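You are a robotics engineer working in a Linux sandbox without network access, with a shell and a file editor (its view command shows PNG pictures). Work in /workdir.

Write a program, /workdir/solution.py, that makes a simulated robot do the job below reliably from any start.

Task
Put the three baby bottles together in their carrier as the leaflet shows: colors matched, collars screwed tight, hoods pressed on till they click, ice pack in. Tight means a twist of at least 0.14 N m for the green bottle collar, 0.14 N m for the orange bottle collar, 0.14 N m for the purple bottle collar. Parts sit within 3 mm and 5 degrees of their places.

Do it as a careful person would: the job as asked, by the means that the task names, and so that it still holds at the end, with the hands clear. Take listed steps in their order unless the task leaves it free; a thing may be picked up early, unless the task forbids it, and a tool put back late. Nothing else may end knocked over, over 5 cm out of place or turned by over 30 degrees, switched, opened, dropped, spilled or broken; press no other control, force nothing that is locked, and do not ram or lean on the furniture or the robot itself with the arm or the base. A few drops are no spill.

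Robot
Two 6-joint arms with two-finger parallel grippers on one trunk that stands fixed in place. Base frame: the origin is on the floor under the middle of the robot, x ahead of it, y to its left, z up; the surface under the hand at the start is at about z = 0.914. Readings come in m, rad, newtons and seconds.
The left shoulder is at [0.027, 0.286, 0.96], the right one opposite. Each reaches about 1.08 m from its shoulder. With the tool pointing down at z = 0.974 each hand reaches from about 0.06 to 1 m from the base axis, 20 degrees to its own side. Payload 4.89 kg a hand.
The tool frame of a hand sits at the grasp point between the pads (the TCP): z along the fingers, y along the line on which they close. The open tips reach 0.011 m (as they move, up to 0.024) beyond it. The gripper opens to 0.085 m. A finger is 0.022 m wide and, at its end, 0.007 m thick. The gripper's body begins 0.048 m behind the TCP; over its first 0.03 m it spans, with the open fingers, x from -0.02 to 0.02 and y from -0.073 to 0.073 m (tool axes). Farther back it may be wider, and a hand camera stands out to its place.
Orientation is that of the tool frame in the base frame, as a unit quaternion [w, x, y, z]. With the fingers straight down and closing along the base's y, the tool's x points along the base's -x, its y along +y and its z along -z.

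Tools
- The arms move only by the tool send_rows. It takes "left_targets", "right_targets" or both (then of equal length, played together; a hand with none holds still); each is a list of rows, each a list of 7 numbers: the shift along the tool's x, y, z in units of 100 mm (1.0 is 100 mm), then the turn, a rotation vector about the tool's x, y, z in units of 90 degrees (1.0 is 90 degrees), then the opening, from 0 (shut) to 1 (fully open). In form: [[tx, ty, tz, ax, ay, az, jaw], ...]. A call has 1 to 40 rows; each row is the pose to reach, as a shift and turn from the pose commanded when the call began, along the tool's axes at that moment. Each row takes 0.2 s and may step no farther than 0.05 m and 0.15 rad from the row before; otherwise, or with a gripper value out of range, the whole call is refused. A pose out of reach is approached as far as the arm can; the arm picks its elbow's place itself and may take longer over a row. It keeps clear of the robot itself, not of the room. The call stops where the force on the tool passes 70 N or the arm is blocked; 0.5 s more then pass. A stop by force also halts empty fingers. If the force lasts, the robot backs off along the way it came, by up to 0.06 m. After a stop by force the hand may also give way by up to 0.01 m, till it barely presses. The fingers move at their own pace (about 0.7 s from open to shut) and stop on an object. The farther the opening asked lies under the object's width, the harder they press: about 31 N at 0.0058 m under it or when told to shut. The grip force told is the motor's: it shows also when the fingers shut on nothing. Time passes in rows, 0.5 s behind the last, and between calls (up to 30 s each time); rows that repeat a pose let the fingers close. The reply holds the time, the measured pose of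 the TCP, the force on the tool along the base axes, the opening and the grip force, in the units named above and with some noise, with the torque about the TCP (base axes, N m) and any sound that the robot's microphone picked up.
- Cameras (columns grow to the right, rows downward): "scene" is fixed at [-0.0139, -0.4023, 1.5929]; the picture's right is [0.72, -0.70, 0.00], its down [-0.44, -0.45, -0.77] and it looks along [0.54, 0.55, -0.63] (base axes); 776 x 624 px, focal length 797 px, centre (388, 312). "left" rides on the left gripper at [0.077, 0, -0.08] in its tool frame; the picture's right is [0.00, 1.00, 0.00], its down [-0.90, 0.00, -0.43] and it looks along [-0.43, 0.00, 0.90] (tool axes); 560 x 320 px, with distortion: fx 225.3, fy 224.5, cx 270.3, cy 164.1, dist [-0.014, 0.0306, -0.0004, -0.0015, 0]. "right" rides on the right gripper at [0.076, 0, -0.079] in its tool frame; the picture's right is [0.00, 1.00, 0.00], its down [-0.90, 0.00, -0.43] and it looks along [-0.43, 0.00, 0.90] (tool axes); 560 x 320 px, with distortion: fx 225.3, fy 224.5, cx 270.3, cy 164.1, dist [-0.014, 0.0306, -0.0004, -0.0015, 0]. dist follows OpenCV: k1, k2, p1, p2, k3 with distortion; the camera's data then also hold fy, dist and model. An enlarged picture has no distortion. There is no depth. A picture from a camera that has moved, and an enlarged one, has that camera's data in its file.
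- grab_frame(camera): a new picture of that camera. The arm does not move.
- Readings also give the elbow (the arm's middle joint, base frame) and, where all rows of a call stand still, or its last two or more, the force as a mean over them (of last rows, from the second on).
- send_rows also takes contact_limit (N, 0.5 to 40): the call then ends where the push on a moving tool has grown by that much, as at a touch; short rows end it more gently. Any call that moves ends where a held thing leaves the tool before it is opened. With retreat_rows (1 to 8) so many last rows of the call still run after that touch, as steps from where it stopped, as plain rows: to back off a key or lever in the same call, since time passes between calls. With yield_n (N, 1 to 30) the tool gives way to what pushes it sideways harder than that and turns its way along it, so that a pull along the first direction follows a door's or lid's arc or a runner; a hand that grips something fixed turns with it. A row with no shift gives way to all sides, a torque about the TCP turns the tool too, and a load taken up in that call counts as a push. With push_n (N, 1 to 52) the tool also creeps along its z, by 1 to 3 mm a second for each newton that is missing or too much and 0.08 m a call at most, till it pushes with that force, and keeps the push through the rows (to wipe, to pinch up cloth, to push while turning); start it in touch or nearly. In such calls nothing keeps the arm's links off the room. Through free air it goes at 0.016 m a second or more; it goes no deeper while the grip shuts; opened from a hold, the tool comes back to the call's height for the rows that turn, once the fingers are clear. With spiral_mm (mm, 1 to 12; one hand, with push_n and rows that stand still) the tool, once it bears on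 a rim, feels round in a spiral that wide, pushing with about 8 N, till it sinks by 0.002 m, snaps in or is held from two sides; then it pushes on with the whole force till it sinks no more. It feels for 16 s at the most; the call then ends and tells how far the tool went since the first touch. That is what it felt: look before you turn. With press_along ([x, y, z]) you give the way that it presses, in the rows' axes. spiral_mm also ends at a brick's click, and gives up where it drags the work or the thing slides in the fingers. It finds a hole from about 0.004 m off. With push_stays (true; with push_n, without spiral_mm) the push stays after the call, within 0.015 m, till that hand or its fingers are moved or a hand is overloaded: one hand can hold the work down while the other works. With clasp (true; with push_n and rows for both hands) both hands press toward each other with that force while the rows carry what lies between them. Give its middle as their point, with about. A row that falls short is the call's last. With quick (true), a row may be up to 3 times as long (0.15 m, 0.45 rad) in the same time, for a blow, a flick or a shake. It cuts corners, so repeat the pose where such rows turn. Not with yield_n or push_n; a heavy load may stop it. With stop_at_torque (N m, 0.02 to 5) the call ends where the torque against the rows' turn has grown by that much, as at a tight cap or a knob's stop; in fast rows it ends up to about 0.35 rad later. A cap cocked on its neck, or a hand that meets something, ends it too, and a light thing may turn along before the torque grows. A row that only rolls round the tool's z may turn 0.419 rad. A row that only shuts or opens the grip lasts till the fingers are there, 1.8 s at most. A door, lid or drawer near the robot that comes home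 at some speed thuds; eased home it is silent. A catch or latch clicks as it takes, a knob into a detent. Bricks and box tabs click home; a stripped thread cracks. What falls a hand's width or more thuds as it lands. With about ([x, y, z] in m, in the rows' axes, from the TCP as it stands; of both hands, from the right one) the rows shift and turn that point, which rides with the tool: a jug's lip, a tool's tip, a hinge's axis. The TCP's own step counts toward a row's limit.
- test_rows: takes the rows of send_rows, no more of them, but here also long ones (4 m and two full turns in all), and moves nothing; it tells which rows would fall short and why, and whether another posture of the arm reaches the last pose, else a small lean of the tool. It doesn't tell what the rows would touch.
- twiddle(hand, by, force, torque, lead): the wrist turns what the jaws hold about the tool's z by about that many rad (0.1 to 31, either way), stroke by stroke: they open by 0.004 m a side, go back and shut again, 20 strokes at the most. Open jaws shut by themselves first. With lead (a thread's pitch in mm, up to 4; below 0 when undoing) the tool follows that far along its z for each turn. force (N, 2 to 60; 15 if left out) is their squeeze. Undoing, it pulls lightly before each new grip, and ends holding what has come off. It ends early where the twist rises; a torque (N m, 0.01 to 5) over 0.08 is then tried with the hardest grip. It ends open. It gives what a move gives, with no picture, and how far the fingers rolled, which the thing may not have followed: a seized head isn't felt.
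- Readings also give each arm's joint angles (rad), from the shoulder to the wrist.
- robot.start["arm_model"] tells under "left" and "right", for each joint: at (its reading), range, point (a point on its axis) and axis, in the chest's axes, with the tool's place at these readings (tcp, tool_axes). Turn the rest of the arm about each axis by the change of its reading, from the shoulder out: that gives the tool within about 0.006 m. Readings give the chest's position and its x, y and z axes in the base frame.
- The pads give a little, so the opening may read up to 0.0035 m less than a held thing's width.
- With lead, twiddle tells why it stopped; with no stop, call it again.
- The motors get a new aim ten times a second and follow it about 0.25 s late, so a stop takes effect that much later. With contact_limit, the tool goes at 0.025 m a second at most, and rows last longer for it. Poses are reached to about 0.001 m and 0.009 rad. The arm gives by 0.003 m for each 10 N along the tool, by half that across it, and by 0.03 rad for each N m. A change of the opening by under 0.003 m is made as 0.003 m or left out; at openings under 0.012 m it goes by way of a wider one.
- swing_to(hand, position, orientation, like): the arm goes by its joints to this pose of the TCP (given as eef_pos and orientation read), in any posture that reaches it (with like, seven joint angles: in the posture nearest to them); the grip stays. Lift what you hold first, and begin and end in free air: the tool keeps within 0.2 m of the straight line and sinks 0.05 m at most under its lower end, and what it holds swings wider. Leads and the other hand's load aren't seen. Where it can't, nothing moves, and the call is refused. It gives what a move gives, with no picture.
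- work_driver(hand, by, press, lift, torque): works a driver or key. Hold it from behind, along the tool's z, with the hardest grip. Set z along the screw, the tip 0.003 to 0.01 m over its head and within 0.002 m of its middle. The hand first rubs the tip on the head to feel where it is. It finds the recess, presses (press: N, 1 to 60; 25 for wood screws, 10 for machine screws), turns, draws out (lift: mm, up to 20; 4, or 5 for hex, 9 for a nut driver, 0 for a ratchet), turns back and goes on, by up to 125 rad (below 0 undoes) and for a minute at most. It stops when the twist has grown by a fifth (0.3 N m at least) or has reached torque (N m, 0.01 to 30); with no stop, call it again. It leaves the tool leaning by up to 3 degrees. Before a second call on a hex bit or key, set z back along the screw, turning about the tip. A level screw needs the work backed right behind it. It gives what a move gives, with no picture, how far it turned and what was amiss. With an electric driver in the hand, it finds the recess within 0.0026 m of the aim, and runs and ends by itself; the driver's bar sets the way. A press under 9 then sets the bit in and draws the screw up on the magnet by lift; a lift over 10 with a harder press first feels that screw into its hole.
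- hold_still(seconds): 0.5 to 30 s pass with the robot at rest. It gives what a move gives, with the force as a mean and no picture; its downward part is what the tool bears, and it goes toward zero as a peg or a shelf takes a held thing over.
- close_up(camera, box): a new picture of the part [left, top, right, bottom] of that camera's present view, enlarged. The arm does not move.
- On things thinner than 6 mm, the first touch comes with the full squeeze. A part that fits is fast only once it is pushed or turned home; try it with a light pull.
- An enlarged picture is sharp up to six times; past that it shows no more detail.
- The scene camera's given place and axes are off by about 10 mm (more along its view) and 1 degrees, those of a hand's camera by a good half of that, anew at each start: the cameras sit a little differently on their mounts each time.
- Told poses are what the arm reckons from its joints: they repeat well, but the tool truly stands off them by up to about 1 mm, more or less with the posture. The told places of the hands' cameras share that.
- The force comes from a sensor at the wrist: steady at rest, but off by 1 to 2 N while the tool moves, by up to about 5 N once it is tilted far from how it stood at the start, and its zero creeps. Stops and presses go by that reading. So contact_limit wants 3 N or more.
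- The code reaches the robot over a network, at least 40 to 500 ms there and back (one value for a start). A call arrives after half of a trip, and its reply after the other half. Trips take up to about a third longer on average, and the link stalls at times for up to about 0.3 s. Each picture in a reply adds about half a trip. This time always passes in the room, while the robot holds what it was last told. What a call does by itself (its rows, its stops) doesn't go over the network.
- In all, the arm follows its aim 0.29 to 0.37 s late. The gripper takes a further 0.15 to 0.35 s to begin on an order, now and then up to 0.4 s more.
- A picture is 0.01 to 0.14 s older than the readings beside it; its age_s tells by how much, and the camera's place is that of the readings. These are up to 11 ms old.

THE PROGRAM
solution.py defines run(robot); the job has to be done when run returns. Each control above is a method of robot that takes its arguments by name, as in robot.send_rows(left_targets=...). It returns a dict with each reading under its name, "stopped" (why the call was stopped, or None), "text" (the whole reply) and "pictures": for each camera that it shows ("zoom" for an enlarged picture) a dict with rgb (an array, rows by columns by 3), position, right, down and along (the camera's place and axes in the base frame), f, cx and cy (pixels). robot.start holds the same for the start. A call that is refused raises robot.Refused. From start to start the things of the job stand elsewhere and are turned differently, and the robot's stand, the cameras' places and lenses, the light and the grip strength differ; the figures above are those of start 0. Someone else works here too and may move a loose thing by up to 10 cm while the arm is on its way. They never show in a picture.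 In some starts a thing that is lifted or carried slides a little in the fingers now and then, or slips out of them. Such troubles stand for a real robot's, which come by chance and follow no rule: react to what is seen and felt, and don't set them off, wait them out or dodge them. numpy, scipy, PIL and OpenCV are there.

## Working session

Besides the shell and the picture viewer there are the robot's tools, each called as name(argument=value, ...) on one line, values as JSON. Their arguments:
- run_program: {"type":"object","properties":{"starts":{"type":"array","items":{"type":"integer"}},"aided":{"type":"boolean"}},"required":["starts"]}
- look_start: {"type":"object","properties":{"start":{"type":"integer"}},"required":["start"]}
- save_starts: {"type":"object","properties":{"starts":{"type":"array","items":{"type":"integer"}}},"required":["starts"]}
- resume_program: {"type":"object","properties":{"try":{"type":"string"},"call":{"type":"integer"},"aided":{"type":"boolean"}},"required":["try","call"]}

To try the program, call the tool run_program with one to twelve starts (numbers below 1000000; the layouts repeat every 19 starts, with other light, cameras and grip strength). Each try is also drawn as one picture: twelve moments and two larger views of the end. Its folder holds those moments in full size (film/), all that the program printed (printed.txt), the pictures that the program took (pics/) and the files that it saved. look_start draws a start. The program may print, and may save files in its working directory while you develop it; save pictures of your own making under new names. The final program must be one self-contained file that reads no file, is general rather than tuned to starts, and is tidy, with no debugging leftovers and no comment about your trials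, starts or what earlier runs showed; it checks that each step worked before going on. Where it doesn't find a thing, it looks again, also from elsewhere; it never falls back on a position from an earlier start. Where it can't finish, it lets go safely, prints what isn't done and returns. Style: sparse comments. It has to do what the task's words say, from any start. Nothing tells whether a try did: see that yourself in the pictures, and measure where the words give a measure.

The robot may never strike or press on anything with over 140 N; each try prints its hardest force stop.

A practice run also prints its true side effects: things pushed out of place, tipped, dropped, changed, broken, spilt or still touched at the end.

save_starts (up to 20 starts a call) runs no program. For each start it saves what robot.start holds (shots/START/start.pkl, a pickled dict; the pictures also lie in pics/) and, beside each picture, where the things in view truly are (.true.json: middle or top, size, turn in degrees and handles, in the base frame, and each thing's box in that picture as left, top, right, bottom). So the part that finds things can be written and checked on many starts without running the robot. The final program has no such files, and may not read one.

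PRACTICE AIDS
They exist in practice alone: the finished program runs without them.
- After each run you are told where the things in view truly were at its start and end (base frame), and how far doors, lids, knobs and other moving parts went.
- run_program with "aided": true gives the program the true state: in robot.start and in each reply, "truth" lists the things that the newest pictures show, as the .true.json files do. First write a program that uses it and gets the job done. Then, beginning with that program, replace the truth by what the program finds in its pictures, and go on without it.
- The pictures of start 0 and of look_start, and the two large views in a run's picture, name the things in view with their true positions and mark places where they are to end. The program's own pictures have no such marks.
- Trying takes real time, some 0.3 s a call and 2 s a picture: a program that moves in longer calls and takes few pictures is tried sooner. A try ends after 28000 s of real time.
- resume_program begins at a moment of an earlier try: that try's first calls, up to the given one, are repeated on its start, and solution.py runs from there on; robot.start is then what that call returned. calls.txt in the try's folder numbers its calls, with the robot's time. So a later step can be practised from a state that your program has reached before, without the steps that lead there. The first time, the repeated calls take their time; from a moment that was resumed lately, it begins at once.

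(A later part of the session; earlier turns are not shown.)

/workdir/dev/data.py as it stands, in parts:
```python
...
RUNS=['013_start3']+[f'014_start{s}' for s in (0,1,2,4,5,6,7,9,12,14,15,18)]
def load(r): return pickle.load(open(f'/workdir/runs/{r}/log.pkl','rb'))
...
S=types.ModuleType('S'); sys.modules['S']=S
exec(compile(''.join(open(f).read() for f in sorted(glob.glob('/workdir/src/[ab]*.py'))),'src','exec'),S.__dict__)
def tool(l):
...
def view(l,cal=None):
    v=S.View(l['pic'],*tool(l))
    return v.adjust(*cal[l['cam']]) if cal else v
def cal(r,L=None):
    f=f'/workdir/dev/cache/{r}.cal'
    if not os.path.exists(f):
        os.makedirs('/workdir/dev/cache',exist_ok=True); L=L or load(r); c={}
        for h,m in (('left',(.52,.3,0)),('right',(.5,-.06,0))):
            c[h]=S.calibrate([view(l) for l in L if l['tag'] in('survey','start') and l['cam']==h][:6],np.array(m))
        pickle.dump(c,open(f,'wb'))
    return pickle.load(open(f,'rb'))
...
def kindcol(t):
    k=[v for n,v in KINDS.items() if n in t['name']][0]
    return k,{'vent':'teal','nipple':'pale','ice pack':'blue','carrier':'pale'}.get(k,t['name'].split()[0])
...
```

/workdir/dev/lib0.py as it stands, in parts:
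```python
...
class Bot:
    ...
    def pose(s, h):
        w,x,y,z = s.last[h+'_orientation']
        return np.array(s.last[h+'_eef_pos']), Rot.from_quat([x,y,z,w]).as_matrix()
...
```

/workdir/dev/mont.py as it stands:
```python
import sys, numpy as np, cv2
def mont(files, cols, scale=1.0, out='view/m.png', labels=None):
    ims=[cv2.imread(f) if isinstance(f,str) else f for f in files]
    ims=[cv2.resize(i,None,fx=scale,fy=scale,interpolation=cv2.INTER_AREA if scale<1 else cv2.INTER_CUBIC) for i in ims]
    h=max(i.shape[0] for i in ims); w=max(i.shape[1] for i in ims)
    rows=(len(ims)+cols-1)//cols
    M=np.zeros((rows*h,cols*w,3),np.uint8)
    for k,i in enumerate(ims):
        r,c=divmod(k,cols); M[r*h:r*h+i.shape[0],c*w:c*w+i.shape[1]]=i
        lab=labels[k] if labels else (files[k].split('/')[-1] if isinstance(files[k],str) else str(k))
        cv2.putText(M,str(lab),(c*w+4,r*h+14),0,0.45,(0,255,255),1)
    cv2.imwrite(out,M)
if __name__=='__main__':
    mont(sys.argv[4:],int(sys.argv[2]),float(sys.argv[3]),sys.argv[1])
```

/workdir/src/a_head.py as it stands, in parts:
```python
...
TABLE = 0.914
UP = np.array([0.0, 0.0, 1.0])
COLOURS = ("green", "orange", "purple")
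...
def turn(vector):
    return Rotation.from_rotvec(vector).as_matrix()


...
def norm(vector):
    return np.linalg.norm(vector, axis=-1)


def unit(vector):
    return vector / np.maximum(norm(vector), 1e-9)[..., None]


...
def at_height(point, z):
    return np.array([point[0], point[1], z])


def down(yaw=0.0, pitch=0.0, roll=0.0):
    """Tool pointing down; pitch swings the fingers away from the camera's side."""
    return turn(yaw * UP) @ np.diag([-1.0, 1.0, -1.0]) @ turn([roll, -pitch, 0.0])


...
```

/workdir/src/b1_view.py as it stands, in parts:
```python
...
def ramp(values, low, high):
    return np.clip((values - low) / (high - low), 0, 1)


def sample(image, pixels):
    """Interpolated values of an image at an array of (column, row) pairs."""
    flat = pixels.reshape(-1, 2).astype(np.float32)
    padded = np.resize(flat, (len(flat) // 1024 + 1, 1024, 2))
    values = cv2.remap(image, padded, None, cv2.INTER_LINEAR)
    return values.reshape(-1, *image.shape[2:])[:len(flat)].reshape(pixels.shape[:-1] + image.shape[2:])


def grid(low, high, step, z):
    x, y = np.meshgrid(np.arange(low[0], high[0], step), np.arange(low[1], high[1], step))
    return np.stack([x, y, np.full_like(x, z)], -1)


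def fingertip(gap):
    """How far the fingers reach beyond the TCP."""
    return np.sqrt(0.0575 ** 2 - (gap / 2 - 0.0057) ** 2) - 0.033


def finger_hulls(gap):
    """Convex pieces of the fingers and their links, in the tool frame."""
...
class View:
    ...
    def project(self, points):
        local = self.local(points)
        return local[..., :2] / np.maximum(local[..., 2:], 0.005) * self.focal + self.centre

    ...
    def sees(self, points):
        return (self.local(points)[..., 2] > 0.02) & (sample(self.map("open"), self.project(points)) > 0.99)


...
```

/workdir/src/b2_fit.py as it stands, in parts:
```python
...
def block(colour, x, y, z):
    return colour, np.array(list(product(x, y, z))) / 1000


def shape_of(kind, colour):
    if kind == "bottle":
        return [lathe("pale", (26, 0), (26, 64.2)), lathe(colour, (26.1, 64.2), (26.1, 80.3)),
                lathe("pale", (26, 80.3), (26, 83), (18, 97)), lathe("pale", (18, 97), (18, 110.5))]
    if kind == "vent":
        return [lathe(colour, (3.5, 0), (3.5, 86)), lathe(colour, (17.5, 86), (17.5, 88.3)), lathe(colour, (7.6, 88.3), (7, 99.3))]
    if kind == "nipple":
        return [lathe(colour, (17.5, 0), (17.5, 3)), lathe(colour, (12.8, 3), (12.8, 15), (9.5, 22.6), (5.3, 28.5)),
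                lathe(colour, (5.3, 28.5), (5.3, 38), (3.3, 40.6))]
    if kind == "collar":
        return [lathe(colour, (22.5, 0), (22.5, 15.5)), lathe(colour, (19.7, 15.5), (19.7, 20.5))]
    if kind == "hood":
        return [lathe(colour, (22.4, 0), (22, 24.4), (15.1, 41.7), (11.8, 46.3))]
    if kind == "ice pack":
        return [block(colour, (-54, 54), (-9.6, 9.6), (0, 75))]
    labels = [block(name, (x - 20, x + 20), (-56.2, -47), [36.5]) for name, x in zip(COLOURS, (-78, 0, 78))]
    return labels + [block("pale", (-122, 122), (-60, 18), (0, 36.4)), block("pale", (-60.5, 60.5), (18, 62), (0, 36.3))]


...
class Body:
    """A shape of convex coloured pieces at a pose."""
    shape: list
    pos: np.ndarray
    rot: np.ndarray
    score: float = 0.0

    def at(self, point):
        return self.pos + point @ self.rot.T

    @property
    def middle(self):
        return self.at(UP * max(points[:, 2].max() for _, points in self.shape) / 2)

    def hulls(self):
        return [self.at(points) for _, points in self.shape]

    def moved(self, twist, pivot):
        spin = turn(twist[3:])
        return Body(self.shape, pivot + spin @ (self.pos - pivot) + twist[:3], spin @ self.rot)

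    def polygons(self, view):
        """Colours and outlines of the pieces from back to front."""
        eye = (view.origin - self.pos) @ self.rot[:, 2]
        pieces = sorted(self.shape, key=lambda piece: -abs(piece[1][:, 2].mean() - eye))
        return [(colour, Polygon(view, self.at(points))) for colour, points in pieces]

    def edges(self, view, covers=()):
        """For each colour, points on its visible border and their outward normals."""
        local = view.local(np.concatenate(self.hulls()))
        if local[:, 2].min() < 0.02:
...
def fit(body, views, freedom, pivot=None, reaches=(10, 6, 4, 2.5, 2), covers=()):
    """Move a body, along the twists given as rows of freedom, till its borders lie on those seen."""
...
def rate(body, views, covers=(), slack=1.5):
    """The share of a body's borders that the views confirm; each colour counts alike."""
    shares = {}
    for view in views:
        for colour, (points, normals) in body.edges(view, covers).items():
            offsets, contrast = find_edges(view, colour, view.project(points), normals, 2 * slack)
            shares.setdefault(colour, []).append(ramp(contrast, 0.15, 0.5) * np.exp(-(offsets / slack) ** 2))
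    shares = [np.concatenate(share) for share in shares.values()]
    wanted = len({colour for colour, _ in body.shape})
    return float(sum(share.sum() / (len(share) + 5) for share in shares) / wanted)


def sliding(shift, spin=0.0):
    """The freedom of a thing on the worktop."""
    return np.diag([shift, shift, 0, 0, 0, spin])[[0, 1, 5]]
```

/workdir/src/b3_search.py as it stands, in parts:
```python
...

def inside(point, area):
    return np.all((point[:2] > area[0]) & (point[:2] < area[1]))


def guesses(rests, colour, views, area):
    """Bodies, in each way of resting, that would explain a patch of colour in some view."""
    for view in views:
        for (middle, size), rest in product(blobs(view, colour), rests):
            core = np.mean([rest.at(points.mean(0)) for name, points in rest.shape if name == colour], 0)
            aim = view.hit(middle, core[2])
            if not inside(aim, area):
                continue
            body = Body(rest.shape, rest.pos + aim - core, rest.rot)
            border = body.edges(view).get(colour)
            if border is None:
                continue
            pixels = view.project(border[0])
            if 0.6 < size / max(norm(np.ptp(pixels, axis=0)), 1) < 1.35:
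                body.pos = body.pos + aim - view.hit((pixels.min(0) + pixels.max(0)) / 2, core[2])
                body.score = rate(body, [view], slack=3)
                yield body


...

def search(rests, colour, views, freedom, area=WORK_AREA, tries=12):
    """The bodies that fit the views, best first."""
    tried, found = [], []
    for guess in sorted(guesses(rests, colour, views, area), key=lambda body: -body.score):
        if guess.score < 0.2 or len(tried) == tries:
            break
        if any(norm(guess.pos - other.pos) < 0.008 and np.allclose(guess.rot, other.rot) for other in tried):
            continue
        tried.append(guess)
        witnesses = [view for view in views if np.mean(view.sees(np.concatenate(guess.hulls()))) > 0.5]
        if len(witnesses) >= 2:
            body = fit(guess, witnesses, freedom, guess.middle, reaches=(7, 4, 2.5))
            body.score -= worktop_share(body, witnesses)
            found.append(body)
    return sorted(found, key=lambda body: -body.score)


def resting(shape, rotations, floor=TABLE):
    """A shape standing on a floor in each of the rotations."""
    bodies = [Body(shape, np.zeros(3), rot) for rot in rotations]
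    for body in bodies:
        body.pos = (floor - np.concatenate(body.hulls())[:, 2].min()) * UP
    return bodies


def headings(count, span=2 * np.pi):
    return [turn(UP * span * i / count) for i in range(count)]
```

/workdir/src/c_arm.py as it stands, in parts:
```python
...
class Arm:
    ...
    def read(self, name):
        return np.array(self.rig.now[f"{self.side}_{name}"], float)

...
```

```bash
cd /workdir; cat > src/d_world.py <<'E'
@dataclass(frozen=True)
class Kind:
    width: float  # between the pads
    opening: float  # to pass round it
    tips: tuple  # heights over its foot where the fingertips may end
    entry: float  # height of its foot before it meets anything in the carrier
    seat: float  # height of its foot once it is set in place
    trust: float  # the least score at which it counts as seen
    tilts: tuple  # degrees at which it can lie


KINDS = {
    "bottle": Kind(0.051, 0.075, (0.055, 0.02), 0.950, 0.920, 0.18, (90, 180)),
    "vent": Kind(0.0148, 0.046, (0.0885,), 1.030, 0.945, 0.45, (81,)),
    "nipple": Kind(0.0245, 0.050, (0.004,), 1.044, 1.032, 0.36, (109,)),
    "collar": Kind(0.044, 0.062, (0.001, -0.005), 1.073, 1.025, 0.45, (90, 180)),
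    "hood": Kind(0.043, 0.062, (0.003, -0.004), 1.073, 1.0364, 0.45, (90, 112, 180)),
    "ice pack": Kind(0.0195, 0.038, (0.055,), 1.035, 0.919, 0.4, (90,)),
    "carrier": Kind(0, 0, (), 0, TABLE, 0.4, ()),
}
CARRIER_TOP = 0.950
RACK_FLOOR = 0.928
CELL = 0.002
MARGINS = ((0, 20.0), (2, 2.0), (4, 0.8), (7, 0.3))  # in cells, with the cost of coming closer


@dataclass(eq=False)
class Part:
    kind: str
    colour: str
    well: str = ""
    body: Body = None
    lost: bool = True
    placed: bool = False

    def __post_init__(self):
        self.spec = KINDS[self.kind]
        self.shape = shape_of(self.kind, self.colour)

    def __str__(self):
        return f"{self.well} {self.kind}".strip()

    def showing(self, body):
        """The body without what a rack or a bottle hides of it."""
        hidden = self.kind == "vent" and body.tilt < 0.4
        return Body(self.shape[int(hidden):], body.pos, body.rot)

    def rests(self, tipped):
        if self.kind == "carrier":
            return resting(self.shape, headings(18))
        if self.kind == "ice pack":
            ways = [np.eye(3)] + [turn([np.pi / 2, 0, 0]), turn([0, np.pi / 2, 0])] * tipped
            return resting(self.shape, [heading @ way for way in ways for heading in headings(10, np.pi)])
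        bodies = resting(self.shape, [np.eye(3)], RACK_FLOOR if self.kind == "vent" else TABLE)
        ways = [heading @ turn([0, np.radians(tilt), 0]) for tilt in self.spec.tilts * tipped
                for heading in headings(1 if tilt == 180 else 16)]
        return [self.showing(body) for body in bodies + resting(self.shape, ways)]

    def freedom(self, body):
        turns = self.kind in ("carrier", "ice pack") or 0.2 < body.tilt < 3
        return sliding(0.02, 0.3 * turns)

    def tidied(self, body):
        """The whole body, with a level y axis if it is round."""
        axis = body.rot[:, 2]
        if self.kind in ("carrier", "ice pack"):
            return Body(self.shape, body.pos, body.rot, body.score)
        rot = turn(np.arctan2(axis[1], axis[0]) * UP) @ turn([0, body.tilt, 0])
        return Body(self.shape, body.pos, rot, body.score)

    def grips(self):
        """Ways to hold it: cost, tool pose and width."""
        body, width = self.body, self.spec.width
        if self.kind == "ice pack":
            yield from self.pack_grips()
            return
        pitches = np.radians([0, -10, 10, -20] if body.tilt < 0.1 else np.arange(-170, 21, 5))
        sides = np.arange(24) * np.pi / 12 if abs(np.sin(body.tilt)) < 0.5 else (0, np.pi)
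        for side, pitch, tips, bite in product(sides, pitches, self.spec.tips, (0.014, 0.008, 0.004)):
            rot = body.rot @ down(side, pitch)
            if rot[2, 2] < -0.7 and (pitch or bite == 0.008):
                point = body.at(UP * (tips + bite * abs(np.cos(pitch)) + 0.011 * abs(np.sin(pitch))))
                cost = 3 * abs(pitch) - 30 * bite + (tips != self.spec.tips[0])
                yield cost, point - (fingertip(width) - bite) * rot[:, 2], rot, width

    def pack_grips(self):
        """Standing, it is held near one end, so that the hand passes between two hoods."""
        body, width = self.body, self.spec.width
        flat = abs(body.rot[2, 1]) > 0.7
        if body.rot[2, 2] ** 2 > 0.9:
            for side in (0, np.pi):
                rot = body.rot @ down(side) if body.rot[2, 2] > 0 else body.rot @ turn([np.pi, 0, 0]) @ down(side)
                yield 0, body.middle + 0.039 * rot[:, 0] - (0.0175 + fingertip(width)) * rot[:, 2], rot, width
            return
        width = 0.0745 if flat else width
        for side, pitch, out, bite in product((1, -1), (0.25, 0.35, 0.45, 0.55), (0.02, -0.02, 0.035, -0.035), (0.006, 0.003, 0)):
            across = side * body.rot[:, 2 if flat else 1]
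            rot = down(np.arctan2(across[1], across[0]) - np.pi / 2, pitch)
            ahead = unit(at_height(rot[:, 2], 0))
            point = body.middle - abs(out) * ahead if flat else body.middle + abs(out) * UP - 0.015 * ahead
            yield 1 - pitch - 30 * bite, point - (fingertip(width) - bite) * rot[:, 2], rot, width


def cells(points):
    return ((points[..., :2] - WORK_AREA[0]) / CELL).astype(np.int32)


def disc(radius):
    return cv2.getStructuringElement(cv2.MORPH_ELLIPSE, (2 * radius + 1,) * 2)


def hand_points(gap):
    body = np.array([(0.038 * np.cos(a), 0.043 * np.sin(a), z) for a in np.arange(8) * np.pi / 4 for z in (-0.078, -0.3)])
    camera = np.array(list(product((0.03, 0.098), (-0.022, 0.022), (-0.065, -0.105))))
    pairs = np.array([pair for hull in finger_hulls(gap) + [body, camera] for pair in combinations(hull, 2)])
    return np.linspace(pairs[:, 0], pairs[:, 1], 9).reshape(-1, 3)


class World:
    """What is known of the things on the worktop."""

    def __init__(self):
        self.carrier = Part("carrier", "orange")
        self.parts = [Part(kind, {"vent": "teal", "nipple": "pale"}.get(kind, well), well)
                      for kind in ("bottle", "vent", "nipple", "collar", "hood") for well in COLOURS]
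        self.parts.append(Part("ice pack", "blue"))
        self.plane = grid(*WORK_AREA, CELL, TABLE)
        self.bare = np.ones(self.plane.shape[:2], bool)
        self.walls = np.zeros(self.plane.shape[:2], bool)
        self.rack = []

    def part(self, kind, well):
        return next(part for part in self.parts if (part.kind, part.well) == (kind, well))

    def seat(self, part):
        carrier = self.carrier.body
        spot = [0.078 * (COLOURS.index(part.well) - 1), -0.016] if part.well else [0, 0.0465]
        return Body(part.shape, at_height(carrier.at(np.r_[spot, 0]), part.spec.seat), carrier.rot)

    def bodies(self, but=None):
        return [(part, self.seat(part) if part.placed else part.body) for part in [self.carrier] + self.parts
                if part is not but and (part.placed or not part.lost)]

    def covers(self):
        return [hull for part in self.parts if part.placed for hull in self.seat(part).hulls()]

    def identify(self, part, views, tipped=False):
        """Look for a part in some views; True if it was found."""
        rests = part.rests(tipped)
        if tipped and part is not self.carrier:
            rests += [Body(rest.shape, rest.pos + (CARRIER_TOP - TABLE) * UP, rest.rot) for rest in rests]
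        for body in search(rests, part.colour, views, part.freedom, 40 if tipped else 14):
            taken = any(other.colour == part.colour and norm(known.middle - body.middle) < 0.02
                        for other, known in self.bodies(but=part))
            if body.score > part.spec.trust and not taken:
                part.body, part.lost = part.tidied(body), False
                return True
        return False

    def note_rack(self):
        feet = [part.body.pos for part in self.parts if part.kind == "vent" and not part.lost and part.body.tilt < 0.4]
        if len(feet) > 1:
            first, last = max(combinations(feet, 2), key=lambda pair: norm(pair[0] - pair[1]))
            heading = turn(np.arctan2(*(last - first)[1::-1]) * UP)
            self.rack = Body([block("pale", (-90, 90), (-27, 27), (0, 100))], at_height((first + last) / 2, TABLE), heading).hulls()

    def chart(self, views):
        """Note where the worktop is bare, and treat what else stands far back as a wall."""
        self.note_rack()
        seen = [view.sees(self.plane) for view in views]
        bare = np.any([mask & (sample(view.map("worktop"), view.project(self.plane)) > 0.5) for view, mask in zip(views, seen)], 0)
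        known = cv2.dilate((self.relief() > 0).astype(np.uint8), disc(14)) > 0
        unknown = cv2.morphologyEx((~bare & ~known).astype(np.uint8), cv2.MORPH_OPEN, disc(5)) > 0
        self.bare = ~unknown
        self.walls = unknown & np.any(seen, 0) & (self.plane[..., 0] > 0.64) & (self.plane[..., 1] < 0.5)

    def relief(self, but=None):
        """How high things stand over each cell of the worktop."""
        heights = np.where(self.walls, 1.15, 0).astype(np.float32)
        hulls = [hull for _, body in self.bodies(but) for hull in body.hulls()] + self.rack
        for hull in sorted(hulls, key=lambda hull: hull[:, 2].max()):
            cv2.fillConvexPoly(heights, cv2.convexHull(cells(hull)), float(hull[:, 2].max()))
        return heights

    def crowding(self, but):
        """A function that rates how close some points come to the things around."""
        relief = self.relief(but)
        reliefs = [(cv2.dilate(relief, disc(margin)), cost) for margin, cost in MARGINS]

        def cost_of(points):
            if points[:, 2].min() < TABLE + 0.0003:
                return np.inf
            column, row = np.clip(cells(points), 0, np.array(relief.shape[::-1]) - 1).T
            return next((cost for heights, cost in reliefs if np.any(heights[row, column] > points[:, 2])), 0.0)
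        return cost_of

    def free_spots(self, near, but):
        """Roomy places on the worktop, the handiest first."""
        free = np.pad((self.bare & (self.relief(but) == 0))[1:-1, 1:-1], 1)
        room = cv2.distanceTransform(free.astype(np.uint8), cv2.DIST_L2, 5)[::10, ::10] * CELL
        spots = self.plane[::10, ::10]
        cost = norm(spots - near) - 6 * np.minimum(room, 0.085) + 2 * np.maximum(np.abs(spots[..., 0] - 0.52) - 0.1, 0)
        roomy = room > 0.045
        return spots[roomy][np.argsort(cost[roomy])]


E
python - <<'E'
s=open('/workdir/src/b2_fit.py').read()
s=s.replace('''    def hulls(self):
''','''    @property
    def tilt(self):
        return np.arccos(np.clip(self.rot[2, 2], -1, 1))

    def carried(self, pos, rot):
        """This body, given in a frame, with that frame at a pose."""
        return Body(self.shape, pos + rot @ self.pos, rot @ self.rot)

    def within(self, pos, rot):
        return Body(self.shape, (self.pos - pos) @ rot, rot.T @ self.rot)

    def hulls(self):
''')
a=s.index("    shares = [np.concatenate(share)"); b=s.index("def sliding")
s=s[:a]+'''    shares = [share for share in map(np.concatenate, shares.values()) if len(share) >= 8]
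    return float(np.mean([share.sum() / (len(share) + 5) for share in shares])) if shares else 0.0


'''+s[b:]
s=s.replace('"""The share of a body\'s borders that the views confirm; each colour counts alike."""','"""The share of a body\'s visible borders that the views confirm; each colour counts alike."""')
open('/workdir/src/b2_fit.py','w').write(s)
s=open('/workdir/src/b3_search.py').read()
s=s.replace("def inside(point, area):\n    return np.all((point[:2] > area[0]) & (point[:2] < area[1]))\n\n\n","")
s=s.replace("def guesses(rests, colour, views, area):","def guesses(rests, colour, views):").replace("if not inside(aim, area):","if np.any(aim[:2] < WORK_AREA[0]) or np.any(aim[:2] > WORK_AREA[1]):")
s=s.replace("def search(rests, colour, views, freedom, area=WORK_AREA, tries=12):","def search(rests, colour, views, freedom, tries):").replace("guesses(rests, colour, views, area)","guesses(rests, colour, views)").replace("fit(guess, witnesses, freedom, guess.middle","fit(guess, witnesses, freedom(guess), guess.middle")
open('/workdir/src/b3_search.py','w').write(s)
s=open('/workdir/dev/data.py').read()
s=s.replace("src/[ab]*.py","src/[a-e]*.py")
open('/workdir/dev/data.py','w').write(s)
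E
cd dev; cat > t_world.py <<'E'
from data import *
ims=[]
for r in RUNS[:int(sys.argv[1])]:
    L=load(r); C=cal(r,L); ls=[l for l in L if l['tag'] in('survey','start') and l['cam']!='scene'][:12]; vs=[view(l,C) for l in ls]
    T=list({(t['name'],tuple(t['centre'])):t for l in ls for t in l['truth']}.values()); t0=time.time(); W=S.World(); out=[]
    for p in [W.carrier]+W.parts[::-1]:
        ok=W.identify(p,vs); d=[np.linalg.norm((p.body.pos-t['centre'])[:2]) for t in T if kindcol(t)[0]==p.kind and (kindcol(t)[1]==p.colour or p.kind=='carrier')] if ok else [1]
        if d and min(d)>.003: out.append((str(p),round(min(d)*1e3,1)))
    W.chart(vs); print(r,round(time.time()-t0),out)
    h=W.relief(); im=cv2.applyColorMap((S.ramp(h,.9,1.15)*255).astype(np.uint8),cv2.COLORMAP_JET); im[~W.bare&(h==0)]=(60,60,60)
    for s in W.free_spots(np.array([.5,-.1,.914]),None)[:5].tolist()+W.free_spots(np.array([.5,.4,.914]),None)[:5].tolist(): cv2.circle(im,S.cells(np.array(s)).tolist(),2,(255,255,255),-1)
    ims.append(im)
mont(ims,7,.8,'/workdir/view/m.png',RUNS)
E
python t_world.py 13
```

```text
013_start3 5 []
014_start0 5 []
014_start1 4 []
014_start2 5 []
014_start4 5 [('ice pack', np.float64(4.8))]
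014_start5 5 []
014_start6 6 []
014_start7 5 []
014_start9 5 []
014_start12 5 []
014_start14 5 []
014_start15 6 []
014_start18 5 []
```

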